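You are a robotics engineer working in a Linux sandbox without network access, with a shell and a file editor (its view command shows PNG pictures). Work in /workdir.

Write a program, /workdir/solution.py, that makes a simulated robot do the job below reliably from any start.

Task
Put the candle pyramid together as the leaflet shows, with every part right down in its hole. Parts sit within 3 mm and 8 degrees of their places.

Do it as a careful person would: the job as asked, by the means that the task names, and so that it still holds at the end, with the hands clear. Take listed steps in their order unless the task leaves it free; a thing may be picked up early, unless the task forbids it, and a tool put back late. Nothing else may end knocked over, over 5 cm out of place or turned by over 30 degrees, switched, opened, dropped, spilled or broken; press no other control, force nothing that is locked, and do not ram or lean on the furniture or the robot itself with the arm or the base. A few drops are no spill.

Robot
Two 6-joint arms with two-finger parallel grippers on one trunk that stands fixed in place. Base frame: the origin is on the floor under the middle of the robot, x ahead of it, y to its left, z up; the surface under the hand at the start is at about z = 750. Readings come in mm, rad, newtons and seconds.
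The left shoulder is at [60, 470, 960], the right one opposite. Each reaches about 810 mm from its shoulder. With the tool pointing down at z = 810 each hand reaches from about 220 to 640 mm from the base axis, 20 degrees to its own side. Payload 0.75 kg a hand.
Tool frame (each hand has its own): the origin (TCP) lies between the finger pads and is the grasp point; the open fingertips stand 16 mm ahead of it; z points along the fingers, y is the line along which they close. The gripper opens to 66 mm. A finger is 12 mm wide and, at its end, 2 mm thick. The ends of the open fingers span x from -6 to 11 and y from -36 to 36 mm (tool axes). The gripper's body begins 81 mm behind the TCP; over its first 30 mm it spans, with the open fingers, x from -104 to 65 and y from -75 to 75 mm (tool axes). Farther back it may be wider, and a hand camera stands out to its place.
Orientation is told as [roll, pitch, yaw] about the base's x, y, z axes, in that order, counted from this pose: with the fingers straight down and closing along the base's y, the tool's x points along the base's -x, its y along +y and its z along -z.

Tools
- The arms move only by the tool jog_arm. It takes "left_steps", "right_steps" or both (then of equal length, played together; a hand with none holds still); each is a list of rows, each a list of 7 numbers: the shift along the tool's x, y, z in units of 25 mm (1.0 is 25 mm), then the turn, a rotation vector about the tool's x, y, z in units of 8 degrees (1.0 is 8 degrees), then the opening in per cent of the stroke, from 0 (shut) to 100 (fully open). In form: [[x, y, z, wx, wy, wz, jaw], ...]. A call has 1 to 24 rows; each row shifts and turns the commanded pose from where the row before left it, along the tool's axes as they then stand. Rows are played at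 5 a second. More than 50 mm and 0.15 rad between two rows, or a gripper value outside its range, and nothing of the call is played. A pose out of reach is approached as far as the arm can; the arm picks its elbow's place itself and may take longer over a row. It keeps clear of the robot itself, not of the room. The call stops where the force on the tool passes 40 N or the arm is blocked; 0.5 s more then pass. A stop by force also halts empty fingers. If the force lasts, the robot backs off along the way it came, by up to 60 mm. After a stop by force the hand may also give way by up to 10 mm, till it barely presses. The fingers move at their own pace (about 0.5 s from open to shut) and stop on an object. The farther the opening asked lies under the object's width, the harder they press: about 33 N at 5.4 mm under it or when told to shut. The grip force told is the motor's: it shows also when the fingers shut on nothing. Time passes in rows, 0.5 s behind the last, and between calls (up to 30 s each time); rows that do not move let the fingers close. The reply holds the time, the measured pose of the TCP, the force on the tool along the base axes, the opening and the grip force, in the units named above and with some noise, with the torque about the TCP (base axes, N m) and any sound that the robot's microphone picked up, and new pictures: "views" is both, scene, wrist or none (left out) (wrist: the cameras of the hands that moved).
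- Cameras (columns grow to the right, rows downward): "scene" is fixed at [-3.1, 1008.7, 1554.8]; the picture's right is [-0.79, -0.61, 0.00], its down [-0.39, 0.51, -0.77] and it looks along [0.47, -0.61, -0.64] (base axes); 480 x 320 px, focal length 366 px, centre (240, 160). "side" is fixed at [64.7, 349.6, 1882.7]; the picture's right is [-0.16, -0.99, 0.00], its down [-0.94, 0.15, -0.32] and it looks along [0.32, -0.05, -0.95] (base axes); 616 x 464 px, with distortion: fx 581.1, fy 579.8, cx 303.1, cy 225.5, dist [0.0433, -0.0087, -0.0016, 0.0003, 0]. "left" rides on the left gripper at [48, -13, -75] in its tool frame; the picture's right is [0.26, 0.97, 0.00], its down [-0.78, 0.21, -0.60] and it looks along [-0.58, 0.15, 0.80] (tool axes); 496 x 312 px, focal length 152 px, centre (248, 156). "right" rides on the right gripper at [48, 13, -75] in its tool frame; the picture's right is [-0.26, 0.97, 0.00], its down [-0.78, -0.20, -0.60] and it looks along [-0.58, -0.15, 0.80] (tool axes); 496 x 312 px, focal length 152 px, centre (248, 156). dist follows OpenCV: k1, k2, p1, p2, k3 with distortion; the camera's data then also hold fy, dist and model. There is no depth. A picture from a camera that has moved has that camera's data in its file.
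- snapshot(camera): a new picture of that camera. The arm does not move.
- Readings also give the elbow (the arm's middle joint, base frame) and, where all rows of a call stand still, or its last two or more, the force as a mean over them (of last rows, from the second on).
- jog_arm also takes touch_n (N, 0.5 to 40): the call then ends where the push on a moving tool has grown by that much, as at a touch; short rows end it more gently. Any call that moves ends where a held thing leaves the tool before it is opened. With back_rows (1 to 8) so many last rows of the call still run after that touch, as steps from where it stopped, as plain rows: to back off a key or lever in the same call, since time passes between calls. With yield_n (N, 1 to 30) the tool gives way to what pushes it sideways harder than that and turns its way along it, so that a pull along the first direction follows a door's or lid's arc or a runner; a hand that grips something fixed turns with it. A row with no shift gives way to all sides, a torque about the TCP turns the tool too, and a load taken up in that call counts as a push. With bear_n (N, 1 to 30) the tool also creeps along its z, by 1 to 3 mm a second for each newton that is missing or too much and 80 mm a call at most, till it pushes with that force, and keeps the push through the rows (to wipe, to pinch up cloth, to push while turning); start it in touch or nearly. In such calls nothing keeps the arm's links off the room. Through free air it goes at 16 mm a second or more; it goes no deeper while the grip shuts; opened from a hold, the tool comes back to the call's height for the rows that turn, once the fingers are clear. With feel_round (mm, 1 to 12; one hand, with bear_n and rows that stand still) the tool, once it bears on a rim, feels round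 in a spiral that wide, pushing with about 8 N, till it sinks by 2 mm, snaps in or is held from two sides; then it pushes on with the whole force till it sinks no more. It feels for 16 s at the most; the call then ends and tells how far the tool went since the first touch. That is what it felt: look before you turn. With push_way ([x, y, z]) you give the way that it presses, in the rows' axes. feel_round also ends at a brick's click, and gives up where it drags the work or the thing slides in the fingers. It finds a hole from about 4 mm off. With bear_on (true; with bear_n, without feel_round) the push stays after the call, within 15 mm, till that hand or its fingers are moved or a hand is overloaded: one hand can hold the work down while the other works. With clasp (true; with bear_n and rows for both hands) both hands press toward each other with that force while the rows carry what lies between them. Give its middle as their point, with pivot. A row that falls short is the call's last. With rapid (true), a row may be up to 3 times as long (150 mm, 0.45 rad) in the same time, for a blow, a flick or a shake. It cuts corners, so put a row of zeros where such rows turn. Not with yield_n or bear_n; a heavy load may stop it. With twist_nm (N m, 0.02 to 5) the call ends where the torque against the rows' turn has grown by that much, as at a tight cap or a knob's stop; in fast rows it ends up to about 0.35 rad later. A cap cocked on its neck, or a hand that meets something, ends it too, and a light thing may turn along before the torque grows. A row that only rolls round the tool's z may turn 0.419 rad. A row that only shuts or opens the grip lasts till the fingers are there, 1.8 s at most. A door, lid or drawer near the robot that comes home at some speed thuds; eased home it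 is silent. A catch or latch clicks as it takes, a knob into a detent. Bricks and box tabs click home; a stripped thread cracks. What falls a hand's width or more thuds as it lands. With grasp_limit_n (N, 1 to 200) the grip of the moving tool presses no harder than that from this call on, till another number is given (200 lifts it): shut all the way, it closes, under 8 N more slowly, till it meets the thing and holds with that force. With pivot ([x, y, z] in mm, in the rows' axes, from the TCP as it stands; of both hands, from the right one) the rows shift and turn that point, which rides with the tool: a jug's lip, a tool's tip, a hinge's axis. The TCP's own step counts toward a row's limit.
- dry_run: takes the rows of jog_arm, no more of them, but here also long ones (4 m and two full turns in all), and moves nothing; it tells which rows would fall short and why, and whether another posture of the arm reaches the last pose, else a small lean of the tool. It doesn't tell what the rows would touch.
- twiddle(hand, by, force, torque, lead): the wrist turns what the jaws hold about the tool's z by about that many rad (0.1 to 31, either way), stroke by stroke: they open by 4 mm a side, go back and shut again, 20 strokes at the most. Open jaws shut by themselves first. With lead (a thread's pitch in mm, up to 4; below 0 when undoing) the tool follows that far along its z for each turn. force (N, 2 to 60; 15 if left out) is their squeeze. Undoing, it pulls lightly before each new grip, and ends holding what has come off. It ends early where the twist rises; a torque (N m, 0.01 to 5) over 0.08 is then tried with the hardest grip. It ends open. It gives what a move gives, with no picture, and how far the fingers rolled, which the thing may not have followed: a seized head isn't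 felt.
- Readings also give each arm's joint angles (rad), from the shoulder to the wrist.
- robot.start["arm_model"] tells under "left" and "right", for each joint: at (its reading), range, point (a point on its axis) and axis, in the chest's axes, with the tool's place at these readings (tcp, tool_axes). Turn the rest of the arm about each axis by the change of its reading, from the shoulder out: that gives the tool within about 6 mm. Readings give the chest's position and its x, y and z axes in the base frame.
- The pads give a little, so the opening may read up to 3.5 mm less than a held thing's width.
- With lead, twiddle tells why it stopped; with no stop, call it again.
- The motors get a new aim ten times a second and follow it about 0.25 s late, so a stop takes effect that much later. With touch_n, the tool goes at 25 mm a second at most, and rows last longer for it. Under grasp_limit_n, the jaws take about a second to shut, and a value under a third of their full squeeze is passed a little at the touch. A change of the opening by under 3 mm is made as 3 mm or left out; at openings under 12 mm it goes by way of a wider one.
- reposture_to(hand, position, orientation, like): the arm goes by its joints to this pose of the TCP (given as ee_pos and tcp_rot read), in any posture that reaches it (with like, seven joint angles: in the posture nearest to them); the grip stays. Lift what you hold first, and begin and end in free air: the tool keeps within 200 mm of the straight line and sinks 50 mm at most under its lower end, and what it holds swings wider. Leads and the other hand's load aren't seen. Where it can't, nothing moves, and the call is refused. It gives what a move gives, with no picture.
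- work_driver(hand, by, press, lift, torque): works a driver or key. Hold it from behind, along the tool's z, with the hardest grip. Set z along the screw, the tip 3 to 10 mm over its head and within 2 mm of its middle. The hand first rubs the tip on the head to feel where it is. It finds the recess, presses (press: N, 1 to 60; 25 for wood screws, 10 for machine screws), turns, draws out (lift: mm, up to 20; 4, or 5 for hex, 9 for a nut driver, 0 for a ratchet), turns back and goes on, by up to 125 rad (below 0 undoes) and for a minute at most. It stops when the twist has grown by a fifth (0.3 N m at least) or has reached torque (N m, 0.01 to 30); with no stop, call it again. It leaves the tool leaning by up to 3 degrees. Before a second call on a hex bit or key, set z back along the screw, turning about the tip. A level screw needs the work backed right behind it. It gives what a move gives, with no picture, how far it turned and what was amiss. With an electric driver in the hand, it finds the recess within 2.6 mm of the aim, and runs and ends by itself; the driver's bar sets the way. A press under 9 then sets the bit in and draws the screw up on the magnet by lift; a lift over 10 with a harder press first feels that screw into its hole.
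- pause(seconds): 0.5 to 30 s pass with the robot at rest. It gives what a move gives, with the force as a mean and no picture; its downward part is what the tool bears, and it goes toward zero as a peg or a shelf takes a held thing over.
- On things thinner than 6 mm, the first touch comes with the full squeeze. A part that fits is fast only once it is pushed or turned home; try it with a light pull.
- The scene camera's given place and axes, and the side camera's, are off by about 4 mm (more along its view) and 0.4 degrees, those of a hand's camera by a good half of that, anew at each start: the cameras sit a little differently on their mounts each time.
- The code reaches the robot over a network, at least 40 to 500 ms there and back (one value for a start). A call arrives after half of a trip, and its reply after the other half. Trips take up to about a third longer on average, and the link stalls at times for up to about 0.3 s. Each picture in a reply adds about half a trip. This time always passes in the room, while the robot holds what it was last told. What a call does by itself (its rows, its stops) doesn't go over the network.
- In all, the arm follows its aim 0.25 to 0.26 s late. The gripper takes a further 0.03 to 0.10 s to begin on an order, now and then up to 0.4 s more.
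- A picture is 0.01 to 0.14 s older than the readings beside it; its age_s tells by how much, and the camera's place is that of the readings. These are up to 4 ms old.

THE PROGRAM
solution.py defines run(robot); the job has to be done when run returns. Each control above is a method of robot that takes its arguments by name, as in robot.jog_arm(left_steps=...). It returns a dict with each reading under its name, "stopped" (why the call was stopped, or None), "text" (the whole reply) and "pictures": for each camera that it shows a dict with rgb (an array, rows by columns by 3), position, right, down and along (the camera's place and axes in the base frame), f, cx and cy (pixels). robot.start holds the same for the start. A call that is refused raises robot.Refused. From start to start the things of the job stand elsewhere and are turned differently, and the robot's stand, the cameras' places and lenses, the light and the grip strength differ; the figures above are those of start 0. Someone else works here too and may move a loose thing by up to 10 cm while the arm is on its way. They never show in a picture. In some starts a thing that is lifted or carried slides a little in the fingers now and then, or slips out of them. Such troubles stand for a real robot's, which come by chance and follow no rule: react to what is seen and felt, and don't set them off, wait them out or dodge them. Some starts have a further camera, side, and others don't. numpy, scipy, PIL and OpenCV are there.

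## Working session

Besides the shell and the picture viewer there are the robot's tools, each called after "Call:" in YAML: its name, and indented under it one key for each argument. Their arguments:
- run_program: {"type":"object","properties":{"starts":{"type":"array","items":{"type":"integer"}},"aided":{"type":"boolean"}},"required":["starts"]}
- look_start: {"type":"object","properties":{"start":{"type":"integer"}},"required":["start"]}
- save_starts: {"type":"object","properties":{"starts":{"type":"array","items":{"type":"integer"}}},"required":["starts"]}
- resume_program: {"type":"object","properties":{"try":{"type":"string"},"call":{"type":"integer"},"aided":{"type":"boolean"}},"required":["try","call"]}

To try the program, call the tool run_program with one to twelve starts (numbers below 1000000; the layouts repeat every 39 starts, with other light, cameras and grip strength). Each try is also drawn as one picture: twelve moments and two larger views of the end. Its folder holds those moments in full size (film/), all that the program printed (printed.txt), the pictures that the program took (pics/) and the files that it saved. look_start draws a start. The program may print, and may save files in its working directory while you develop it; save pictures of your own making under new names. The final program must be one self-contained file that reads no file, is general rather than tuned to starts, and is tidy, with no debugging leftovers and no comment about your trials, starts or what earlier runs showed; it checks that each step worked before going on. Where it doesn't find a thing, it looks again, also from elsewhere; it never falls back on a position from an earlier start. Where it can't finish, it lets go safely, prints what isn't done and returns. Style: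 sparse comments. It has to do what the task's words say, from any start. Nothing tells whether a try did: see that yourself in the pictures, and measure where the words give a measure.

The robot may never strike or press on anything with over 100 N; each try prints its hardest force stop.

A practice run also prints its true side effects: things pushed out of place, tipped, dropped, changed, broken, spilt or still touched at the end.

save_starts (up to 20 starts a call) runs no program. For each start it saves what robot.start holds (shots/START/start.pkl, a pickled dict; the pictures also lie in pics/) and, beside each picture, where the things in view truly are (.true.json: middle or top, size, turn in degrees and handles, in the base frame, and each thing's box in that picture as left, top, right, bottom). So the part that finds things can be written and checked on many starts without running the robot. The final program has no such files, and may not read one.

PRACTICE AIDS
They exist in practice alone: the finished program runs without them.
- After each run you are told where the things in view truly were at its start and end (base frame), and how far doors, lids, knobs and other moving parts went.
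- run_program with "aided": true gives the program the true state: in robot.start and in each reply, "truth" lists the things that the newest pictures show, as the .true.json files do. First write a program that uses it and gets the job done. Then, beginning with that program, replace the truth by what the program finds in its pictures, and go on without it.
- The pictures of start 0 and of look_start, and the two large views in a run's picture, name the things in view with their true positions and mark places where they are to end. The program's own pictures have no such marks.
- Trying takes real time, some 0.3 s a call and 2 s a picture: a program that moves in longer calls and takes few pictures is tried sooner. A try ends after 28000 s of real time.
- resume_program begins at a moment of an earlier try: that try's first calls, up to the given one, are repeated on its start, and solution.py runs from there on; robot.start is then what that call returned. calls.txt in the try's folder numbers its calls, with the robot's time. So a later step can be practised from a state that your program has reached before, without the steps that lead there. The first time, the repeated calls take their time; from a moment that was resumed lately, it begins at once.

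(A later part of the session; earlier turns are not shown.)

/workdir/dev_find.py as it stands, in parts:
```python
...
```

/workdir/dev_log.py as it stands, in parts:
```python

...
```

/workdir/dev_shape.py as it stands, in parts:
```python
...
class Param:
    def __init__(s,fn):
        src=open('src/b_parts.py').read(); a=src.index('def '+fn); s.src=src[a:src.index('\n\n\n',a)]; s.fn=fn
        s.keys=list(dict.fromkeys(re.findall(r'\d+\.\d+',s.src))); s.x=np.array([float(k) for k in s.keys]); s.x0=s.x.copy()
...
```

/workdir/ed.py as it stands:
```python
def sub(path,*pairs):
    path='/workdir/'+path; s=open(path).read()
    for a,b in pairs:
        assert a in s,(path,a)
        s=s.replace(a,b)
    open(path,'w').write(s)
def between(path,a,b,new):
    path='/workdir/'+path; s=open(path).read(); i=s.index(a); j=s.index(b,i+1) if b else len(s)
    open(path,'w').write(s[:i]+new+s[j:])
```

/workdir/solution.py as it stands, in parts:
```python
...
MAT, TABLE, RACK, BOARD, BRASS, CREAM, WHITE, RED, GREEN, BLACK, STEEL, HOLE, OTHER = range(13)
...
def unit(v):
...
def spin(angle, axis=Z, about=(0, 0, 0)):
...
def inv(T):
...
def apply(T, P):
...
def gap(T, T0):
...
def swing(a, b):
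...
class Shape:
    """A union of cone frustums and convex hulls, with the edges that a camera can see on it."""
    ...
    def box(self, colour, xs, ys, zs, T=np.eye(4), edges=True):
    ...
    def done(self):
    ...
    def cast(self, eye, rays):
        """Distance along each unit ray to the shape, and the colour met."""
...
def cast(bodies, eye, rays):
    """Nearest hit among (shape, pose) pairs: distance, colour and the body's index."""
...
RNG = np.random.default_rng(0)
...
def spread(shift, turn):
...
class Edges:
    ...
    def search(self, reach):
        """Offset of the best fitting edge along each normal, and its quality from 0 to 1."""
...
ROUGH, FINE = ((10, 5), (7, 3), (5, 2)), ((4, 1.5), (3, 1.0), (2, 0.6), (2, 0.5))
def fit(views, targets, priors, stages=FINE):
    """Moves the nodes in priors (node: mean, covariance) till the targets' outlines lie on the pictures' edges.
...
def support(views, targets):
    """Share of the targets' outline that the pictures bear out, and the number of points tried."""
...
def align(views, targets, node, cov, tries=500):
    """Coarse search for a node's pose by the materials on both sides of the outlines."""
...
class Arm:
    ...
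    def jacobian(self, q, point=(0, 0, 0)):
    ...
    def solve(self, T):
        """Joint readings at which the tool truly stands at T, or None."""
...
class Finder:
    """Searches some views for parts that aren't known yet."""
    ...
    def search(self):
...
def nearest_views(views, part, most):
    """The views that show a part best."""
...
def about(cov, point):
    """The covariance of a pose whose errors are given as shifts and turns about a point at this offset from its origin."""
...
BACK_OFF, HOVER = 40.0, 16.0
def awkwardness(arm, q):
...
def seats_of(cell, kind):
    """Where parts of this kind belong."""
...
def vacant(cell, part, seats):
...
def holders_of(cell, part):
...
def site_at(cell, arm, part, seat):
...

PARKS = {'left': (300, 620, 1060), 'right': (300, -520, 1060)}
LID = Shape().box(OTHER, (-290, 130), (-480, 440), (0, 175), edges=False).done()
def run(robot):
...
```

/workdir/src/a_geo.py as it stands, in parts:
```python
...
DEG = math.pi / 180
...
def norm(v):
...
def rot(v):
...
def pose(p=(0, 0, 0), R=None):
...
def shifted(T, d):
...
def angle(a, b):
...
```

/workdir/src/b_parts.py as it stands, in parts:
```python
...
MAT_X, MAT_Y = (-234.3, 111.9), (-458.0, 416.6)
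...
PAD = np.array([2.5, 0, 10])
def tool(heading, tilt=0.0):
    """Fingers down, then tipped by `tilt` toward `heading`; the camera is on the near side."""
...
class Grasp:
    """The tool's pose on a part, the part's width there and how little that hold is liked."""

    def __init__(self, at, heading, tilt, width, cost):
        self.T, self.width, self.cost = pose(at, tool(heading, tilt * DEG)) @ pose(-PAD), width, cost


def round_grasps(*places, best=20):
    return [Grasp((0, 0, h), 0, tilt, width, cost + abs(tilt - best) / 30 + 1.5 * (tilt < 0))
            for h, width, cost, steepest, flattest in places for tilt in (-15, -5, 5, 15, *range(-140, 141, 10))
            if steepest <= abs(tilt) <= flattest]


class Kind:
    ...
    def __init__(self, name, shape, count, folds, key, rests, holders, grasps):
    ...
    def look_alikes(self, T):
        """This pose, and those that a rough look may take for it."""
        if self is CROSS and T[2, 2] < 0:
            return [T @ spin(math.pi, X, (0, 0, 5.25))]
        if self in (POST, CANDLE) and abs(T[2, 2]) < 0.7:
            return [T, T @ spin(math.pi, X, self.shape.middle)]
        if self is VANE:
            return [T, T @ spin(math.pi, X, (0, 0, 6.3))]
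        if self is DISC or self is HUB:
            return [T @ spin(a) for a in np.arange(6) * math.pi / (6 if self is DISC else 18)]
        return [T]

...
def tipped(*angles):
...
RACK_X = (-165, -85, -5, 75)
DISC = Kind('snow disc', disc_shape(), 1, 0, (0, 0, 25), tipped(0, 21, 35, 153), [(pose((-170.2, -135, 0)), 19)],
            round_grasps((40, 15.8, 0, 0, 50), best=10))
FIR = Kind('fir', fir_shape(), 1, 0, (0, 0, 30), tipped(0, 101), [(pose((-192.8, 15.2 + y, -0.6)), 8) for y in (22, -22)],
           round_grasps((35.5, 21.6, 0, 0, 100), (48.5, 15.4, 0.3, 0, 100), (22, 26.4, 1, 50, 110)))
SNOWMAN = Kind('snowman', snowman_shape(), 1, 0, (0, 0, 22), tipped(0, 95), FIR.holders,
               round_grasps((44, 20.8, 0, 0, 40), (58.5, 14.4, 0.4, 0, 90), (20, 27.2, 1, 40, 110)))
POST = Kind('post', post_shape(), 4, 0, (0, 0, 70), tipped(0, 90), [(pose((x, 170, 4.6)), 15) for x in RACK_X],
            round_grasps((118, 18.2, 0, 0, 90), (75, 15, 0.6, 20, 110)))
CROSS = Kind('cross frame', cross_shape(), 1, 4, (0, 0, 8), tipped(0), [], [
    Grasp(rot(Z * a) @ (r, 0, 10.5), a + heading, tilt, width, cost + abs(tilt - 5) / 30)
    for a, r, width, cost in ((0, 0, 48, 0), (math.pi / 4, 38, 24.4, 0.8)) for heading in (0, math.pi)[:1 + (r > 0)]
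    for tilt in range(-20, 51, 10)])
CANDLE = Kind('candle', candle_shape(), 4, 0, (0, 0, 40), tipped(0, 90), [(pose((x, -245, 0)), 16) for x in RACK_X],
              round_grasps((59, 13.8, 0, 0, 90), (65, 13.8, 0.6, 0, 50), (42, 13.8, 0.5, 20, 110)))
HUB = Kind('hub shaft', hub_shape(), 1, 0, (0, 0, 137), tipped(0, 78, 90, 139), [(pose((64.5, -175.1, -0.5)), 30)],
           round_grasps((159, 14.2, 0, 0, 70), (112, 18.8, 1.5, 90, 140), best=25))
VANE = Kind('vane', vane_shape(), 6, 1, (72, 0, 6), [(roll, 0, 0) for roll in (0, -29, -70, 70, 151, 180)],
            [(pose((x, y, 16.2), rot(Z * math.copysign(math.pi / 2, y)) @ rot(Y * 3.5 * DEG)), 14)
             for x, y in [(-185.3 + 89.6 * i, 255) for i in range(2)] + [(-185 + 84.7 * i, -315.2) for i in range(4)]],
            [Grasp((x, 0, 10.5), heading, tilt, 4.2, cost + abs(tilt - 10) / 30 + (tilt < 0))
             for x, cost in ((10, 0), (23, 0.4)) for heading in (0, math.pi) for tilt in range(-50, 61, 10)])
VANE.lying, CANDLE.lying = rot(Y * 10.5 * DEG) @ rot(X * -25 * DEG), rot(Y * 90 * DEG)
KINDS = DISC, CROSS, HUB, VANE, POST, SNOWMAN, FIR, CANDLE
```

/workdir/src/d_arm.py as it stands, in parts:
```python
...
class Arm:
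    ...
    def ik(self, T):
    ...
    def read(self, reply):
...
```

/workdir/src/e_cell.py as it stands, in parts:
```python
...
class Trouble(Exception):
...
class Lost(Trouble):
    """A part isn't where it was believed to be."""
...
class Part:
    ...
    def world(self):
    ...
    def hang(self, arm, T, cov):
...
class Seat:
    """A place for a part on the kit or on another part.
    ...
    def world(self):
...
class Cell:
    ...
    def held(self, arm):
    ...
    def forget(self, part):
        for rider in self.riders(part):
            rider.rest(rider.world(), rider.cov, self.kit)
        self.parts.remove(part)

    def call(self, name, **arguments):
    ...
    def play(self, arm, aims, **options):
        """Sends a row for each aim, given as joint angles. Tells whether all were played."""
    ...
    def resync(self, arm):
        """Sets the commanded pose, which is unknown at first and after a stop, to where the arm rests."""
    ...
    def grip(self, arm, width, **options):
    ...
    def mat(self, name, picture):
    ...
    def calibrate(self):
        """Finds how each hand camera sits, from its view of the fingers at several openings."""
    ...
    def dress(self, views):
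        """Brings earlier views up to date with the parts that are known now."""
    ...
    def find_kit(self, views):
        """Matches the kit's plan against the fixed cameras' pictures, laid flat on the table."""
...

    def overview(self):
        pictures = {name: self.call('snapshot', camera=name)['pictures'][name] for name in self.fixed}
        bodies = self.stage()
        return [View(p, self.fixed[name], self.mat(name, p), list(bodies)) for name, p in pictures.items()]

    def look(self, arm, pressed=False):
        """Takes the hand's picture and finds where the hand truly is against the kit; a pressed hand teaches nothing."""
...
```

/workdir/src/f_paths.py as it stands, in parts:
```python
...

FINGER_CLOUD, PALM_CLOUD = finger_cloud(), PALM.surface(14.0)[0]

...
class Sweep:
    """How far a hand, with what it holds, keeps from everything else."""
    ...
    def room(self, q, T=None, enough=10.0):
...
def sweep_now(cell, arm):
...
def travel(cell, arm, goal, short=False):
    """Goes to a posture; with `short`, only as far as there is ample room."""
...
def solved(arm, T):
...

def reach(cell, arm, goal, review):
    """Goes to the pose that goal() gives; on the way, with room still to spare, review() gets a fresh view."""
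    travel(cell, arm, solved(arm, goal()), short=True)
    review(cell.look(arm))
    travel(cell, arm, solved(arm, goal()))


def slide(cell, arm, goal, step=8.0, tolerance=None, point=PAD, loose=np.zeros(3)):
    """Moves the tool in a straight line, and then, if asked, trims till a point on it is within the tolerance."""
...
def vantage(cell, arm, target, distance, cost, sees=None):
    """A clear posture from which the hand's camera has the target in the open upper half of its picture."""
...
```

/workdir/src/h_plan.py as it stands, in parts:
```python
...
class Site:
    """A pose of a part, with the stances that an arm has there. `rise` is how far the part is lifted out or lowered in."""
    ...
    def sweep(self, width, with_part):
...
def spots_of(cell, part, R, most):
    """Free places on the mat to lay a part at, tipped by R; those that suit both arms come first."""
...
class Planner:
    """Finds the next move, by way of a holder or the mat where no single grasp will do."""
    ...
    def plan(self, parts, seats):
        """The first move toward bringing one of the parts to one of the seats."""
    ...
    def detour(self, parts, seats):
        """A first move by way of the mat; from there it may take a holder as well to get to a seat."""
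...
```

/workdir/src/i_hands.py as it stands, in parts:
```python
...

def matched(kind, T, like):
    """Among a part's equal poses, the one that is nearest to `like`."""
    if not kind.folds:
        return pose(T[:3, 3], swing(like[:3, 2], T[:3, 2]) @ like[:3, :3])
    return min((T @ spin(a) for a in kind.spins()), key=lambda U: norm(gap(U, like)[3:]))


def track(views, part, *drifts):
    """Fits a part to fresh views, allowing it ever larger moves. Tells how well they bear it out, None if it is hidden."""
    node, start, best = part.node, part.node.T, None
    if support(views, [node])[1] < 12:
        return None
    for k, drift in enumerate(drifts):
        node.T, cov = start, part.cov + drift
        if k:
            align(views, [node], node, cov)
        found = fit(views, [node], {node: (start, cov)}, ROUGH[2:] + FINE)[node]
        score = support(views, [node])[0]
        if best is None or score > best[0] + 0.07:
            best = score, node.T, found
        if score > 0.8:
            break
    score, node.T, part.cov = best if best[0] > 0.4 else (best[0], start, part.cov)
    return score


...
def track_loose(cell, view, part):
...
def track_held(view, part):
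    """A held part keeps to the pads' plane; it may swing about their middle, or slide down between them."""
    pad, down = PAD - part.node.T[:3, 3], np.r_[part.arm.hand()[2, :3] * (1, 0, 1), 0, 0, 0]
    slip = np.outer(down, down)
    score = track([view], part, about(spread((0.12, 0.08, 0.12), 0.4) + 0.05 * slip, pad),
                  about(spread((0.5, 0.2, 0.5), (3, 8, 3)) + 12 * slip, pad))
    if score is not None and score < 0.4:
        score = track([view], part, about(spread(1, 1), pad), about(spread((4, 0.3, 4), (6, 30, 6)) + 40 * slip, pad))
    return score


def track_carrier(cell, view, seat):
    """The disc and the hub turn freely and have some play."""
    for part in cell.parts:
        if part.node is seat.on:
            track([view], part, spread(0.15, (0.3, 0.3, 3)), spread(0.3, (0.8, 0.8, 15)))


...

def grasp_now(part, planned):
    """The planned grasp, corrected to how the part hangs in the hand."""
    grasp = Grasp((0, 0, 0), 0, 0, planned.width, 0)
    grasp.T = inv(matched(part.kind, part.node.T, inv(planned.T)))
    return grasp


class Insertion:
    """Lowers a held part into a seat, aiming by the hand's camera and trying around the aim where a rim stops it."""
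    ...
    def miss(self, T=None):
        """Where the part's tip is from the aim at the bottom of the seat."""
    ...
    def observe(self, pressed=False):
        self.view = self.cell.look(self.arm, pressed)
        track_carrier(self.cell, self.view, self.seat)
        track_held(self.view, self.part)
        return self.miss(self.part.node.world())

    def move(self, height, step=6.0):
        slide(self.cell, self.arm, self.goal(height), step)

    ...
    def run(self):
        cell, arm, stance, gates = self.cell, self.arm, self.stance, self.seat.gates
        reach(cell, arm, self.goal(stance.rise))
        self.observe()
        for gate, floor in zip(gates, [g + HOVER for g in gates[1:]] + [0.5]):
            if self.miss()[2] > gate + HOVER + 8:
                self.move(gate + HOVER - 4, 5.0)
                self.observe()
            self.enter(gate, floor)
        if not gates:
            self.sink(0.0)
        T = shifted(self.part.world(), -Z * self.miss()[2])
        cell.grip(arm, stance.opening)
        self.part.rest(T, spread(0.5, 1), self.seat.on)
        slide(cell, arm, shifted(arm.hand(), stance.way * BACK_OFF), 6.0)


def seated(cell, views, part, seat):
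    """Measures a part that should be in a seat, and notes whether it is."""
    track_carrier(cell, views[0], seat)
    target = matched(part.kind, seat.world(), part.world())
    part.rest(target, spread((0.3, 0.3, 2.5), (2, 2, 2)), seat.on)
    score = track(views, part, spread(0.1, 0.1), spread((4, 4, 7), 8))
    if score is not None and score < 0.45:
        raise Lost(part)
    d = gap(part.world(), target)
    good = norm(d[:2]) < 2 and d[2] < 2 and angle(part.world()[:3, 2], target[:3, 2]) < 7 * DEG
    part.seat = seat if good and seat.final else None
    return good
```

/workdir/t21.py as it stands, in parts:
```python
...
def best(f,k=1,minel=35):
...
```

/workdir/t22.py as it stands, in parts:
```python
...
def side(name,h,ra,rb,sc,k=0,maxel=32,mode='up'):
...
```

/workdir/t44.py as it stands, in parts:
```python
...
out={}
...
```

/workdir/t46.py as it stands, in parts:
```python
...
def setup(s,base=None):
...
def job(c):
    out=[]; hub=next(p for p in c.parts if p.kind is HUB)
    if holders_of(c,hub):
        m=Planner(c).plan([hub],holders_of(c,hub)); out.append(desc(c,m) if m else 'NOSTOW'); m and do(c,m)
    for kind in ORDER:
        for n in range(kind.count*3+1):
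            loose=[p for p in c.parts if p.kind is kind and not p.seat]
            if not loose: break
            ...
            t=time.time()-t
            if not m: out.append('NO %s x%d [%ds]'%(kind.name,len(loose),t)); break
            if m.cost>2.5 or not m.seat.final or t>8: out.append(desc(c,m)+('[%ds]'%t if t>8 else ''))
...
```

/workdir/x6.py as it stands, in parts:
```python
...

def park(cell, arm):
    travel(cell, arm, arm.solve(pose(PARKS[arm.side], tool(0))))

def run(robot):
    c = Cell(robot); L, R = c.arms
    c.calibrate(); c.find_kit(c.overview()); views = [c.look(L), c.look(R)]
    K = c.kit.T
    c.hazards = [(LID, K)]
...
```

View /workdir/v/m.png

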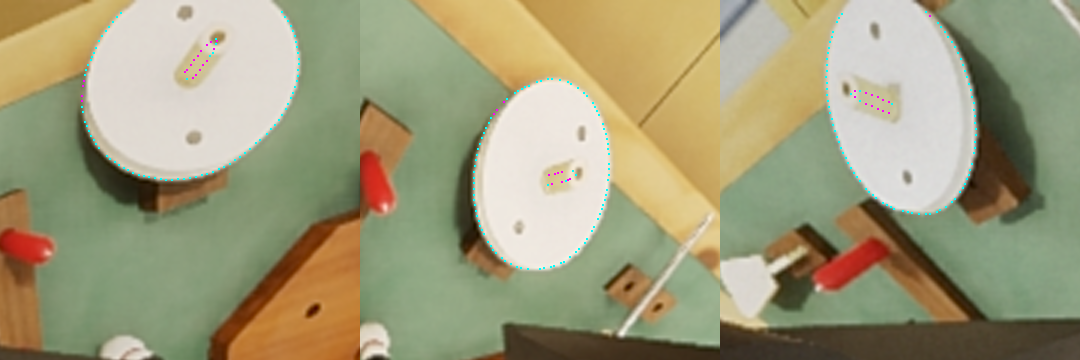

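```bash
cd /workdir && cat > tmp.py <<'EOF'
from ed import *
sub('src/b_parts.py',("tipped(0, 21, 35, 153)","tipped(0, 21, 35)"),
("VANE.lying, CANDLE.lying = rot(Y * 10.5 * DEG) @ rot(X * -25 * DEG), rot(Y * 90 * DEG)\n",
 "VANE.lying = rot(Y * 10.5 * DEG) @ rot(X * -25 * DEG)\nFIR.lying, SNOWMAN.lying, POST.lying, CANDLE.lying = (kind.rests[1] for kind in (FIR, SNOWMAN, POST, CANDLE))\n"),
("""    def __init__(self, at, heading, tilt, width, cost):
        self.T, self.width, self.cost = pose(at, tool(heading, tilt * DEG)) @ pose(-PAD), width, cost
""","""    def __init__(self, at, heading, tilt, width, cost, short=0):
        self.T = pose(at, tool(heading, tilt * DEG)) @ pose(-PAD - short * Z)
        self.width, self.cost = width, cost + short / 4
"""),
("""    return [Grasp((0, 0, h), 0, tilt, width, cost + abs(tilt - best) / 30 + 1.5 * (tilt < 0))
            for h, width, cost, steepest, flattest in places for tilt in (-15, -5, 5, 15, *range(-140, 141, 10))
            if steepest <= abs(tilt) <= flattest]""",
"""    return [Grasp((0, 0, h), 0, tilt, width, cost + abs(tilt - best) / 30 + 1.5 * (tilt < 0), short)
            for h, width, cost, steepest, flattest in places for tilt in (-15, -5, 5, 15, *range(-140, 141, 10))
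            for short in (0, 3.5) if steepest <= abs(tilt) <= flattest and (not short or abs(tilt) >= 40)]"""))
sub('t46.py',("if not m: out.append('NO %s x%d [%ds]'%(kind.name,len(loose),t)); break",
"if not m: out.append('NO %s x%d [%ds]'%(kind.name,len(loose),t)+' '.join(str(p.node.T[:2,3].round()) for p in loose)+' seats az '+str([round(math.atan2(*s.world()[1::-1,0])/DEG) for s in seats])); break"))
EOF
python tmp.py; python t44.py >/dev/null; (timeout 560 python t46.py 0 3 9 12 14 > /tmp/a.txt 2>&1 &) ; timeout 560 python t46.py 16 26 29 31 > /tmp/b.txt 2>&1; sleep 45; cat /tmp/a.txt /tmp/b.txt | sed -E 's/(vane|cand|cros) [23]\.[0-9]\([0-9/]*\)(\[[0-9]*s\])?, //g'
```

```text
0 [526. 342.] NOSTOW, snow 2.7(6/40), hub >h 11.7(41/100), vane 6.0(26/30), NO vane x1 [1s][  69. -316.] seats az [-171] | 64s
3 [524. 241.] NOSTOW, hub >h 13.3(40/100), vane 6.4(36/40), vaneR>h 9.6(14/14), vane 4.2(16/20), vaneR>h 14.4(44/44), vane 4.2(16/20) | 52s
9 [575. 235.] hub >h 2.4(40/50), candv 9.6(15/15)[17s], candR>h 6.1(50/50), vane 6.0(37/30), vaneR>m 7.3(3/27)[15s], vane>h 9.2(37/36)[17s], vaneR>m 7.9(24/39)[12s], vaneR>m 6.5(27/27)[8s], vane>h 9.2(37/36)[8s], NO vane x1 [1s][  69. -316.] seats az [-120] | 130s
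12 [523. 290.] hub >h 3.0(24/70), cand 1.1(20/20)[8s], cand 4.3(60/60), vane 4.2(26/30), vaneR>h 8.9(14/14), NO vane x1 [1s][  69. -316.] seats az [130] | 64s
16 [572. 239.] hub >h 2.8(40/50), snow 4.5(39/60), candv 9.1(15/15)[16s], candR>h 6.1(50/50), vane 4.6(26/30), vane>h 10.0(47/46), vaneR>m 7.7(23/39)[10s], vaneR>m 6.6(27/27), vane>h 9.1(37/36), NO vane x1 [1s][  69. -316.] seats az [150] | 83s
26 [523. 241.] hub R>h 3.9(27/60), candR>h 4.4(40/40), NO candle x1 [4s][-144. -295.] seats az [0], vane 5.8(37/40), vaneR>h 8.3(13/14), vane 4.1(16/20), vaneR>h 12.6(45/34), vane 5.5(16/20) | 54s
29 [519. 240.] hub >h 2.6(32/50), fir>m 8.7(12/11)[45s], fir 3.2(41/60), candR>h 4.1(40/40), vane 5.5(37/40), vaneR>h 8.2(13/14), vane 4.0(16/20), vaneR>h 11.8(44/44), vane 4.1(16/20) | 105s
31 [522. 242.] NOSTOW, fir 7.2(21/80)[10s], hub >h 12.6(52/100), vane 5.5(36/40), vaneR>h 9.1(13/14), vane 4.0(16/20), vaneR>h 15.6(44/44), vane 5.1(16/20) | 72s
```

```bash
cd /workdir && cat > tmp.py <<'EOF'
exec(open('t47.py').read())
c=setup(3); print(c.left.upper,c.left.fore,c.left.palm,c.left.low.round(2),c.left.high.round(2),c.left.crook)
for base in ((525,340),(525,290),(525,240),(575,240),(575,140)):
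    c=setup(3,base)
    for hx in (69,-16):
        p=min((p for p in c.parts if p.kind is VANE),key=lambda p:norm(p.node.T[:2,3]-(hx,-316))); others=[q for q in c.parts if q.kind in (CANDLE,POST,HUB)]
        keep=c.parts; c.parts=[q for q in c.parts if q.kind is not VANE and q not in others]+[p]; row=[]
        for arm in c.arms:
            S=Site(c,arm,p,p.world()); best=[]
            for name,gs in (('arm',VANE.grasps),('arm70',[Grasp((x,0,10.5),h,t,4.2,0) for x in (0,10,23) for h in (0,math.pi) for t in (-70,-60,60,70)]),
                ('blade',[Grasp((0,0,0),h,t,44,0) for h in (0,math.pi) for t in range(-50,51,10)])):
                b=(-999,)
                for g in gs:
                    G=g.T if name!='blade' else pose((92,0,6.3),rot(X*29*DEG))@g.T
                    H=p.world()@G; m=min(arm.upper+arm.fore-norm(U[:3,3]-U[:3,2]*arm.palm-arm.shoulder) for U in (H,shifted(H,Z*S.rise)))
                    q=arm.ik(H)
                    r=S.sweep(g.width,False).room(q if q is not None else arm.q,H)
                    if r>0: b=max(b,(round(m),round(180-angle(H[:3,2],Z)/DEG)))
                best.append('%s %s'%(name,b))
            row.append(arm.side[0]+': '+' '.join(best))
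        c.parts=keep; print(base,hx,*row,'rise',S.rise)
EOF
python tmp.py
```

```text
305.8420670869199 300.05154557175666 199.74508754910596 [-2.97 -1.74  0.11 -2.97  0.2  -2.97] [2.97 1.14 3.03 2.97 2.12 2.97] 0.19592166443688822
(525, 340) 69 l: arm (-23, 36) arm70 (-999,) blade (-999,) r: arm (-10, 54) arm70 (-999,) blade (-999,) rise 22.0
(525, 340) -16 l: arm (63, 46) arm70 (78, 56) blade (-999,) r: arm (62, 54) arm70 (-199, 56) blade (-999,) rise 22.0
(525, 290) 69 l: arm (-51, 36) arm70 (-999,) blade (-999,) r: arm (13, 54) arm70 (-999,) blade (-999,) rise 22.0
(525, 290) -16 l: arm (34, 46) arm70 (50, 56) blade (-999,) r: arm (88, 54) arm70 (-159, 56) blade (-999,) rise 22.0
(525, 240) 69 l: arm (-81, 36) arm70 (-999,) blade (-999,) r: arm (32, 54) arm70 (-999,) blade (-999,) rise 22.0
(525, 240) -16 l: arm (2, 46) arm70 (19, 56) blade (-999,) r: arm (110, 54) arm70 (-119, 56) blade (-999,) rise 22.0
(575, 240) 69 l: arm (-121, 36) arm70 (-999,) blade (-999,) r: arm (-15, 54) arm70 (-999,) blade (-999,) rise 22.0
(575, 240) -16 l: arm (-36, 46) arm70 (-20, 56) blade (-999,) r: arm (64, 54) arm70 (-151, 56) blade (-999,) rise 22.0
(575, 140) 69 l: arm (-184, 36) arm70 (-999,) blade (-999,) r: arm (11, 54) arm70 (-999,) blade (-999,) rise 22.0
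(575, 140) -16 l: arm (-103, 46) arm70 (-84, 56) blade (-999,) r: arm (93, 54) arm70 (-79, 56) blade (-999,) rise 22.0
```

```bash
cd /workdir && cat > tmp.py <<'EOF'
from ed import *
sub('src/b_parts.py',("FIR.lying, SNOWMAN.lying, POST.lying, CANDLE.lying = (kind.rests[1] for kind in (FIR, SNOWMAN, POST, CANDLE))\n",
 "for _kind in FIR, SNOWMAN, POST, CANDLE, HUB:\n    _kind.lying = _kind.rests[1]\n"),
 ("""        if self is DISC or self is HUB:
            return [T @ spin(a) for a in np.arange(6) * math.pi / (6 if self is DISC else 18)]
""",""))
between('src/i_hands.py','def track(','def pin','''def track(views, part, *drifts, riders=()):
    """Fits a part to fresh views, allowing it ever larger moves. Tells how well they bear it out, None if it is hidden."""
    node, start, best = part.node, part.node.T, None
    targets = [node] + [rider.node for rider in riders]
    if support(views, targets)[1] < 12:
        return None
    for k, drift in enumerate(drifts):
        node.T, cov = start, part.cov + drift
        if k:
            align(views, targets, node, cov)
        found = fit(views, targets, {node: (start, cov)}, ROUGH[2:] + FINE)[node]
        score = support(views, targets)[0]
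        if best is None or score > best[0] + 0.07:
            best = score, node.T, found
        if score > 0.8:
            break
    score, node.T, part.cov = best if best[0] > 0.4 else (best[0], start, part.cov)
    return score


''')
between('src/i_hands.py','def track_carrier','def grasp_now','''def orient(cell, views, part):
    """Finds how the disc or the hub is turned, from its holes and from what it carries."""
    node, start, found = part.node, part.node.T, []
    targets = [node] + [rider.node for rider in cell.riders(part)]
    step, period = (20, 180) if part.kind is DISC else (10, 60)
    for turn in range(0, 360 if len(targets) > 1 else period, step):
        node.T = start @ spin(turn * DEG)
        cov = fit(views, targets, {node: (node.T, spread(0.3, (0.5, 0.5, 8)))}, ROUGH[2:] + FINE[:3])[node]
        found.append((support(views, targets)[0], -turn, node.T, cov))
    score, _, node.T, part.cov = max(found)
    return score


def track_carrier(cell, views, seat):
    """The disc and the hub turn freely and have some play."""
    for part in cell.parts:
        if part.node is seat.on:
            riders = [rider for rider in cell.riders(part) if rider.seat]
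            score = track(views, part, spread(0.15, (0.3, 0.3, 3)), spread(0.3, (0.8, 0.8, 15)), riders=riders)
            if score is not None and score < 0.55 and orient(cell, views, part) < 0.45:
                raise Lost(part)


def take(cell, part, stance):
    """Grasps a part and lifts it clear. False if it turns out to lie otherwise than the plan assumed."""
    arm, grasp = stance.arm, stance.grasp

    def goal(back):
        return shifted(matched(part.kind, part.world(), stance.T) @ grasp.T, stance.way * back)

    def review(view):
        for other in cell.parts:
            near = norm(apply(other.world(), other.kind.key) - goal(0)[:3, 3]) < 110
            if other is part or near and not other.seat and not part.tries:
                track_loose(cell, view, other)

    arm.opening = stance.opening / 0.66
    reach(cell, arm, lambda: goal(BACK_OFF), review)
    for back, tolerance in ((13, 1.5), (0, 0.7), (0, 0.7), (0, None)):
        track_loose(cell, cell.look(arm), part)
        moved, left = gap(goal(0), stance.T @ grasp.T), gap(goal(0), arm.hand())
        if back and (norm(moved[:3]) > 4 or norm(moved[3:]) > 7 * DEG):
            return False
        if tolerance is None or norm(left[:3]) < 1.0:
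            break
        slide(cell, arm, goal(back), 6.0, tolerance)
    T = inv(arm.hand()) @ part.world()
    cell.grip(arm, 0)
    if not -4.5 < arm.width - grasp.width < 2.5 or arm.width < 1.2:
        cell.grip(arm, stance.opening)
        slide(cell, arm, goal(BACK_OFF))
        raise Trouble('the grip on the %s is wrong' % part.kind.name)
    pinched = apply(matched(part.kind, T, inv(grasp.T)) @ grasp.T, PAD)
    T = shifted(T, -Y * pinched[1])
    part.hang(arm, T, about(spread((0.8, 0.3, 0.6), 2), PAD - T[:3, 3]))
    slide(cell, arm, shifted(arm.hand(), Z * stance.rise), 5.0)
    track_held(cell.look(arm), part)
    return True


''')
sub('src/i_hands.py',("""        score = track([view], part, about(spread(1, 1), pad), about(spread((4, 0.3, 4), (6, 30, 6)) + 40 * slip, pad))
    return score
""","""        score = track([view], part, about(spread(1, 1), pad), about(spread((4, 0.3, 4), (6, 30, 6)) + 40 * slip, pad))
    if score is not None and score < 0.35:
        raise Lost(part)
"""),
("""        self.view = self.cell.look(self.arm, pressed)
        track_carrier(self.cell, self.view, self.seat)
        track_held(self.view, self.part)
        return self.miss(self.part.node.world())
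""","""        self.view = self.cell.look(self.arm, pressed)
        track_carrier(self.cell, [self.view], self.seat)
        track_held(self.view, self.part)
        return self.miss(self.part.node.world())

    def review(self, view=None):
        """Chooses the stance anew if the part has shifted in the hand or the seat has turned."""
        if view:
            track_carrier(self.cell, [view], self.seat)
            track_held(view, self.part)
        change = gap(self.goal(self.seat.drop), self.stance.T @ self.stance.grasp.T)
        if norm(change[:3]) > 2.5 or norm(change[3:]) > 4 * DEG:
            stance = site_at(self.cell, self.arm, self.part, self.seat).stance(grasp_now(self.part, self.stance.grasp))
            if stance is None:
                raise Trouble('the %s hangs badly in the hand' % self.part.kind.name)
            self.stance = stance
"""),
("""        cell, arm, stance, gates = self.cell, self.arm, self.stance, self.seat.gates
        reach(cell, arm, self.goal(stance.rise))
        self.observe()
        for gate, floor in zip(gates, [g + HOVER for g in gates[1:]] + [0.5]):""",
"""        cell, arm, gates, drop = self.cell, self.arm, self.seat.gates, self.seat.drop
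        self.review()
        reach(cell, arm, lambda: self.goal(self.stance.rise + drop), self.review)
        self.observe()
        stance = self.stance
        for gate, floor in zip(gates, [g + HOVER for g in gates[1:]] + [drop + 0.5 - min(self.part.tries, 2)]):"""),
("    track_carrier(cell, views[0], seat)\n","    track_carrier(cell, views, seat)\n"),
("    good = norm(d[:2]) < 2 and d[2] < 2 and","    good = score is not None and norm(d[:2]) < 2.2 and d[2] < 2 and"),
("def seated(","""def drag(cell, shift):
    \"\"\"Pulls the kit's board across the table by one of its racks.\"\"\"
    found, middle = [], np.array([np.mean(MAT_X), np.mean(MAT_Y), 0])
    for arm, (at, width, headings) in itertools.product(cell.arms, HANDLES):
        sweep = Sweep(cell, arm, width + 22, alone=True)
        lever = abs(np.cross(cell.kit.T[:3, :3] @ (at - middle), unit(shift))[2])
        for heading, tilt in itertools.product(headings, range(-20, 61, 10)):
            grasp = Grasp(at, heading * DEG, tilt, width, 0).T
            T = cell.kit.T @ grasp
            path = [arm.solve(shifted(T, d - T[:3, 2] * back)) for d in (0, shift) for back in (0, BACK_OFF)]
            if all(q is not None for q in path) and min(sweep.room(q) for q in path[:2]) > 2.5:
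                cost = max(awkwardness(arm, q) for q in path) + lever / 60 + abs(tilt) / 60
                found.append((cost, len(found), arm, grasp, width))
    if not found:
        raise Trouble('the board has no free handle')
    _, _, arm, grasp, width = min(found)
    park(cell, cell.other(arm))
    arm.opening = (width + 22) / 0.66
    reach(cell, arm, lambda: cell.kit.T @ grasp @ pose(-BACK_OFF * Z), lambda view: None)
    for back in (15, 0):
        cell.look(arm)
        slide(cell, arm, cell.kit.T @ grasp @ pose(-back * Z), 6.0, 1.2)
    cell.grip(arm, 0)
    start = arm.hand()
    try:
        for _ in range(3):
            if abs(arm.width - width) < 5 and norm(gap(shifted(start, shift), arm.hand())[:2]) > 4:
                slide(cell, arm, shifted(start, 2 * shift + start[:3, 3] - arm.hand()[:3, 3]) if _ else shifted(start, shift), 3.0)
    finally:
        cell.grip(arm, width + 22)
        cell.kit.T = shifted(cell.kit.T, gap(arm.hand(), start)[:3] * (1, 1, 0))
    slide(cell, arm, arm.hand() @ pose(-BACK_OFF * Z), 6.0)
    cell.follow_kit(cell.overview())
    cell.look(arm)


def seated("""),
("def matched(","""HANDLES = [(np.array((x, 170, 13.0)), 30.2, (0, 180)) for x in (-165, -125, -85)] + [
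    (np.array((-170.4, -135, 13.0)), 40.2, (0, 90, 180, 270))]


def matched("""))
sub('src/e_cell.py',("    def overview(self):",'''    def follow_kit(self, views):
        """Finds the kit again after it has been shifted."""
        cov = spread((6, 6, 0.01), (0.01, 0.01, 3))
        align(views, [self.kit], self.kit, cov)
        fit(views, [self.kit], {self.kit: (self.kit.T, cov)}, ROUGH + FINE)

    def overview(self):'''))
sub('src/f_paths.py',("def reach(","""def park(cell, arm):
    q = solved(arm, pose(PARKS[arm.side], tool(0)))
    if np.abs(q - arm.q).max() > 0.1:
        travel(cell, arm, q)


def reach("""),
("FINGER_CLOUD, PALM_CLOUD =","PARKS = {'left': (300, 620, 1060), 'right': (300, -520, 1060)}\nFINGER_CLOUD, PALM_CLOUD ="))
EOF
python tmp.py
cat > src/j_job.py <<'EOF'


# ---------------------------------------------------------------- the job

LEAFLET = DISC, FIR, SNOWMAN, POST, CROSS, CANDLE, HUB, VANE
UNSEEN = Shape().box(OTHER, (-290, 130), (-480, 440), (0, 175), edges=False).done()
LOOKOUTS = {'left': ((-150, 300), (20, 320), (-160, 80), (-10, 0), (-170, -120), (0, -170)),
            'right': ((-160, -360), (20, -350), (-80, -200))}


class Job:
    def __init__(self, robot):
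        self.cell, self.surveys, self.home, self.known = Cell(robot), 0, None, False

    def loose(self, kind):
        return [part for part in self.cell.parts if part.kind is kind and not part.seat]

    def lacking(self, kind):
        return kind.count - sum(part.kind is kind and part.seat is not None for part in self.cell.parts)

    def begin(self):
        cell = self.cell
        cell.calibrate()
        for _ in range(2):
            if cell.find_kit(cell.overview()):
                self.home = cell.kit.T
                return
            cell.resync(cell.left)
        raise Trouble('the kit is not to be seen')

    def tour(self, arm):
        """Views of the mat from above, from other places on each survey."""
        cell, views, vary = self.cell, [], min(self.surveys, 1)
        park(cell, cell.other(arm))
        for x, y in LOOKOUTS[arm.side]:
            target, slope = apply(cell.kit.T, (x, y, 20) + vary * RNG.uniform(-35, 35, 3) * (1, 1, 0)), 0.85
            slope += vary * RNG.uniform(-0.15, 0.12)
            q = vantage(cell, arm, target, 270, lambda sight, far: far / 150 + 1.5 * abs(sight[2] + slope))
            if q is not None:
                travel(cell, arm, q)
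                views.append(cell.look(arm))
        return [view for view in views if view.sure]

    def survey(self):
        """Checks the known parts and searches for the others."""
        cell = self.cell
        cell.hazards = [(UNSEEN, cell.kit.T)]
        views = [view for view in map(cell.look, cell.arms) if view.sure]
        for arm in cell.arms:
            views += self.tour(arm)
            for part in list(cell.parts):
                self.check(nearest_views(cell.dress(views), part, 3), part)
            Finder(cell, views + cell.overview()).search()
            if len(cell.parts) == sum(kind.count for kind in KINDS) and self.surveys < 2:
                break
        for kind in LEAFLET:
            for part in self.loose(kind):
                self.recognise(cell.dress(views), part)
        cell.hazards, self.known, self.surveys = [], True, self.surveys + 1

    def check(self, views, part):
        try:
            if part.seat and views:
                seated(self.cell, views, part, part.seat)
            elif not views or (track(views, part, spread(0.5, 1), spread(3, 5)) or 0) < 0.5:
                raise Lost(part)
        except Lost as lost:
            self.cell.forget(lost.part)

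    def recognise(self, views, part):
        """Notes a part that was found in its seat."""
        for seat in vacant(self.cell, part, seats_of(self.cell, part.kind)):
            d = gap(part.world(), matched(part.kind, seat.world(), part.world()))
            if norm(d[:3]) < 5 and norm(d[3:]) < 10 * DEG:
                seated(self.cell, nearest_views(views, part, 3), part, seat)

    def inspect(self, arm, part, seat):
        """Sees whether a part has got into its seat; in doubt, also from the side."""
        cell = self.cell
        views = [cell.look(arm)]
        try:
            good = seated(cell, views, part, seat)
        except Lost:
            good = False
        if not good:
            target = apply(seat.world(), part.kind.key)
            others = [(p.kind.shape, p.world()) for p in cell.parts if p is not part]
            q = vantage(cell, arm, target, 130, lambda sight, far: far / 100 + 2 * abs(sight[2] + 0.45),
                        lambda eye: cast(others, eye, unit(target - eye)[None])[0][0] > norm(target - eye) - 15)
            if q is not None:
                travel(cell, arm, q)
                views.append(cell.look(arm))
            good = seated(cell, views, part, seat)
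        if good and seat.final and part.kind in (DISC, HUB):
            orient(cell, views, part)
        return good

    def carry_out(self, move):
        cell, part, arm = self.cell, move.part, move.take.arm
        stance = move.take
        try:
            park(cell, cell.other(arm))
            if not take(cell, part, stance):
                return
            stance = move.leave
            Insertion(cell, part, move.seat, stance).run()
            if not move.seat.gates:
                track_loose(cell, cell.look(arm), part)
            elif not self.inspect(arm, part, move.seat):
                raise Trouble('the %s is not right down' % part.kind.name)
            part.tries = 0
        except Trouble:
            part.tries += 1
            cell.failed.append(stance.T @ stance.grasp.T)
            raise

    def put_away(self, arm, part):
        """Frees a hand: the part goes into a holder if that works, else it is let go close over the mat."""
        cell = self.cell
        grasp = Grasp((0, 0, 0), 0, 0, arm.width + 1.5, 0)
        grasp.T = inv(part.node.T)
        for seat in holders_of(cell, part):
            stance = site_at(cell, arm, part, seat).stance(grasp)
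            if stance and part.tries < 3:
                Insertion(cell, part, seat, stance).run()
                self.inspect(arm, part, seat)
                return
        self.let_go(arm, part)

    def let_go(self, arm, part):
        cell = self.cell
        grasp = Grasp((0, 0, 0), 0, 0, arm.width + 1.5, 0)
        grasp.T = inv(part.node.T)
        for R in (part.kind.lying, part.kind.rests[0], swing(part.node.T[:3, :3].T @ -Z, Z)):
            for seat in spots_of(cell, part, R, 60) if R is not None else ():
                stance = Site(cell, arm, part, shifted(seat.world(), 4 * Z)).stance(grasp)
                if stance and stance.cost < 4:
                    hand = stance.T @ grasp.T
                    reach(cell, arm, lambda: shifted(hand, Z * stance.rise), lambda view: None)
                    slide(cell, arm, hand, 4.0)
                    cell.grip(arm, stance.opening)
                    cell.forget(part)
                    self.known = False
                    slide(cell, arm, shifted(hand, stance.way * BACK_OFF))
                    return
        raise Trouble('there is no place for the %s' % part.kind.name)

    def recover(self, trouble):
        """Gets the hands free after a mishap."""
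        cell = self.cell
        for arm in cell.arms:
            part = cell.held(arm)
            if part and arm.width < 1.2:
                cell.forget(part)
                cell.grip(arm, 30)
                self.known = False
            elif part:
                withdraw(cell, arm)
                if isinstance(trouble, Lost) and trouble.part is part or part.tries > 3:
                    self.let_go(arm, part)
                else:
                    part.tries += 1
                    self.put_away(arm, part)
        if isinstance(trouble, Lost):
            if trouble.part in cell.parts and not trouble.part.arm:
                cell.forget(trouble.part)
            self.known = False

    def next_move(self, kind):
        cell, parts = self.cell, self.loose(kind)
        planner = Planner(cell)
        seats = vacant(cell, max(parts, key=lambda p: p.tries), seats_of(cell, kind))
        seats.sort(key=lambda seat: -norm(seat.world()[:3, 3] - cell.left.shoulder))
        for seat in seats:
            near = [p for p in parts if norm(p.world()[:3, 3] - seat.world()[:3, 3]) < 12]
            early = [Seat(seat.T, seat.gates, seat.on, True, 5.0)] if kind is CANDLE else []
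            move = planner.plan(near or parts, [seat] + early)
            if move:
                return move
        return planner.detour(parts, seats)

    def stow(self, part):
        holders = holders_of(self.cell, part)
        move = Planner(self.cell).plan([part], holders) if holders else None
        if move and move.cost < 8:
            self.carry_out(move)

    def step(self):
        """Does the next thing on the leaflet. False when there is none left."""
        cell = self.cell
        if not self.known:
            self.survey()
            return True
        kind = next((kind for kind in LEAFLET if self.lacking(kind)), None)
        if kind is None:
            return False
        if not self.loose(kind):
            self.known = False
            raise Trouble('a %s is missing' % kind.name)
        if not self.stowed:
            self.stowed = True
            for hub in self.loose(HUB):
                self.stow(hub)
            return True
        move = self.next_move(kind)
        if move is None:
            self.known = False
            raise Trouble('there is no way to bring a %s to its place' % kind.name)
        self.carry_out(move)
        return True

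    def run(self):
        self.begin()
        self.stowed, trouble, mishaps = False, None, 0
        for _ in range(MOST_STEPS):
            try:
                if trouble:
                    self.recover(trouble)
                    trouble = None
                if not self.step():
                    break
            except Trouble as error:
                trouble, mishaps = error, mishaps + 1
                print('trouble:', error)
                if mishaps > MOST_MISHAPS:
                    break
        for arm in self.cell.arms:
            park(self.cell, arm)
        for kind in LEAFLET:
            if self.lacking(kind):
                print('not done: %d x %s' % (self.lacking(kind), kind.name))


MOST_STEPS, MOST_MISHAPS = 90, 6


def run(robot):
    Job(robot).run()
EOF
cat > tmp.py <<'EOF'
from ed import *
sub('src/f_paths.py',("def park(","""def withdraw(cell, arm):
    \"\"\"Draws a hand up or back out of a tight place.\"\"\"
    cell.resync(arm)
    for _ in range(8):
        sweep, T = sweep_now(cell, arm), arm.hand()
        if sweep.room(arm.q) > 8:
            return
        goals = [shifted(T, 15 * way) for way in (Z, unit(Z - T[:3, 2]), -T[:3, 2])]
        rooms = [-99 if arm.solve(U) is None else sweep.room(arm.solve(U), U) for U in goals]
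        slide(cell, arm, goals[0 if cell.held(arm) and rooms[0] > -99 else int(np.argmax(rooms))], 5.0)


def park("""))
sub('src/e_cell.py',("        self.parts.remove(part)\n","        self.parts = [p for p in self.parts if p is not part]\n"))
EOF
python tmp.py
cat > dev_trace.py <<'EOF'


_LOG = []
def _say(*a):
    s = ' '.join(x if isinstance(x, str) else 'None' if x is None else np.array2string(np.round(np.asarray(x, float), 2 if np.ndim(x) == 0 else 1) + 0.0, separator=',', max_line_width=200, formatter={'all': lambda v: '%g' % v}) for x in a)
    s = '%d %s' % (getattr(_ROBOT[0], 'n', 0), s)
    _LOG.append(s)
    if type(_ROBOT[0]).__name__ != 'Replay':
        with open('trace.txt', 'a') as f: f.write(s + '\n')
_ROBOT = [None]
def _wrap(owner, name, after, before=None):
    f = owner[name] if isinstance(owner, dict) else getattr(owner, name)
    def g(*a, **k):
        if before: before(*a, **k)
        try: r = f(*a, **k)
        except Trouble as e:
            if not hasattr(e, 'said'):
                import traceback
                e.said = 1; _say('! TROUBLE', str(e), 'in', '>'.join(x.name for x in traceback.extract_tb(e.__traceback__) if x.name != 'g'))
            raise
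        if after: after(r, *a, **k)
        return r
    if isinstance(owner, dict): owner[name] = g
    else: setattr(owner, name, g)
def _tilt(T): return angle(T[:3, 2], Z) / DEG
def _inhand(p, g):
    d = gap(grasp_now(p, g).T @ pose(PAD), g.T @ pose(PAD)); R = g.T[:3, :3]
    return np.r_[d[:3] @ R, d[3:] @ R / DEG]
def _obs(r, i, pressed=False):
    arc = i.arm.jacobian(i.arm.q, i.part.node.T[:3, 3])[:3, 1]; g = min(i.seat.gates or [0], key=lambda g: abs(g - r[2]))
    if not pressed and r[2] - g < 9: r = np.r_[(r + arc * (g - 0.5 - r[2]) / arc[2])[:2], r[2]]
    _say(' P' if pressed else ' o', r, 't', round(_tilt(i.part.node.world()), 1), 's', _S[-1], *(('off', i.offset[:2]) if i.offset.any() else ()))
_G = globals(); _S = [None]
_wrap(Cell, '__init__', None, lambda c, r: _ROBOT.__setitem__(0, r))
_wrap(Cell, 'call', lambda r, c, name, **k: r.get('stopped') and _say('! stopped', r['stopped']))
_wrap(Cell, 'look', lambda v, c, arm, *a: None if v.sure else _say('! unsure look', v.score))
_wrap(Cell, 'forget', None, lambda c, p: _say('! forget', p.kind.name))
_wrap(_G, 'track', lambda r, *a, **k: _S.append(r))
_wrap(_G, 'take', lambda r, c, p, s: _say(' taken', 'w', s.arm.width, _inhand(p, s.grasp), 's', _S[-1]) if r else _say('! replan'),
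      lambda c, p, s: _say('== take', p.kind.name, s.arm.side[0], (inv(c.kit.T) @ p.world())[:3, 3].round(), 'tilt', round(_tilt(p.world())), 'g', apply(s.grasp.T, PAD).round()[::2], round(_tilt(s.grasp.T @ spin(math.pi, X))), 'tool', round(180 - _tilt(s.T @ s.grasp.T)), 'c', round(s.cost, 1), 't', round(s.arm.reply['time'])))
_wrap(Insertion, 'observe', _obs)
_wrap(Insertion, 'sink', lambda r, i, h: _say(' sunk' if r else ' STUCK', i.miss()))
_wrap(Insertion, 'run', None, lambda i: _say('-- leave', 'final' if i.seat.final else 'relay', (inv(i.cell.kit.T) @ i.seat.world())[:3, 3].round(), 'tool', round(180 - _tilt(i.stance.T @ i.stance.grasp.T)), 'c', round(i.stance.cost, 1)))
_wrap(_G, 'seated', lambda r, c, v, p, s: (r and len(v) > 2) or _say(' seated' if r else '! NOT SEATED', p.kind.name, p.world()[:3, 3] - s.world()[:3, 3], 't', round(_tilt(p.world()), 1), 's', _S[-1]))
_wrap(_G, 'drag', lambda r, c, s: _say('== dragged', c.kit.T[:2, 3], math.atan2(c.kit.T[1, 0], c.kit.T[0, 0]) / DEG), lambda c, s: _say('== drag', s, 'from', c.kit.T[:2, 3]))
_wrap(Job, 'survey', lambda r, j: _say('== survey', len(j.cell.parts), 'seated', sum(p.seat is not None for p in j.cell.parts)))
for _n in ('step', 'recover'): _wrap(Job, _n, None)
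for _n in ('put_away', 'let_go'): _wrap(Job, _n, None, lambda j, a, p, n=_n: _say('!', n))
EOF
cat > sm.py <<'EOF'
import sys,re,glob
# sm.py run-prefix: one line a move
for d in sorted(glob.glob('runs/%s*'%sys.argv[1])):
    out=[]; cur=None
    try: L=open(d+'/trace.txt').read().split('\n')
    except OSError: continue
    for l in L:
        n,_,s=l.partition(' ')
        if s.startswith('== take'): w=s.split(); cur=[n,w[2][:4]+('R' if ' r [' in s else ''),0,0,'']; out.append(cur)
        elif s.startswith('==') or s.startswith('!'): out.append([n,'\n   '+n+' '+s[:150]+'\n  ']); 
        elif cur is None: pass
        elif s.startswith('-- leave relay'): cur[1]+='>'
        elif s.startswith(' o '): cur[2]+=1
        elif s.startswith(' P '): cur[3]+=1
        elif s.startswith(' STUCK'): cur[4]+='s'
    print(d[5:],re.sub(r'\n\s+\n','\n',' '.join(o[1] if len(o)==2 else '%s@%s:%d/%d%s'%(o[1],o[0],*o[2:]) for o in out)))
EOF
sh build.sh dev_trace.py dev_log.py && python -c "exec(open('solution.py').read())"
```

```text
  File "/workdir/tmp.py", line 99
    ""","""        self.view = self.cell.look(self.arm, pressed)
        ^^^^^^^^^^^^^^^^^^^^^^^^^^^^^^^^^^^^^^^^^^^^^^^^^^^^^^^^
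SyntaxError: invalid syntax. Perhaps you forgot a comma?
Traceback (most recent call last):
  File "/workdir/tmp.py", line 2, in <module>
    sub('src/f_paths.py',("def park(","""def withdraw(cell, arm):
    ~~~^^^^^^^^^^^^^^^^^^^^^^^^^^^^^^^^^^^^^^^^^^^^^^^^^^^^^^^^^^
  File "/workdir/ed.py", line 4, in sub
    assert a in s,(path,a)
           ^^^^^^
AssertionError: ('/workdir/src/f_paths.py', 'def park(')
Traceback (most recent call last):
  File "<string>", line 1, in <module>
    exec(open('solution.py').read())
    ~~~~^^^^^^^^^^^^^^^^^^^^^^^^^^^^
  File "<string>", line 2149, in <module>
  File "<string>", line 2116, in _wrap
KeyError: 'drag'
```

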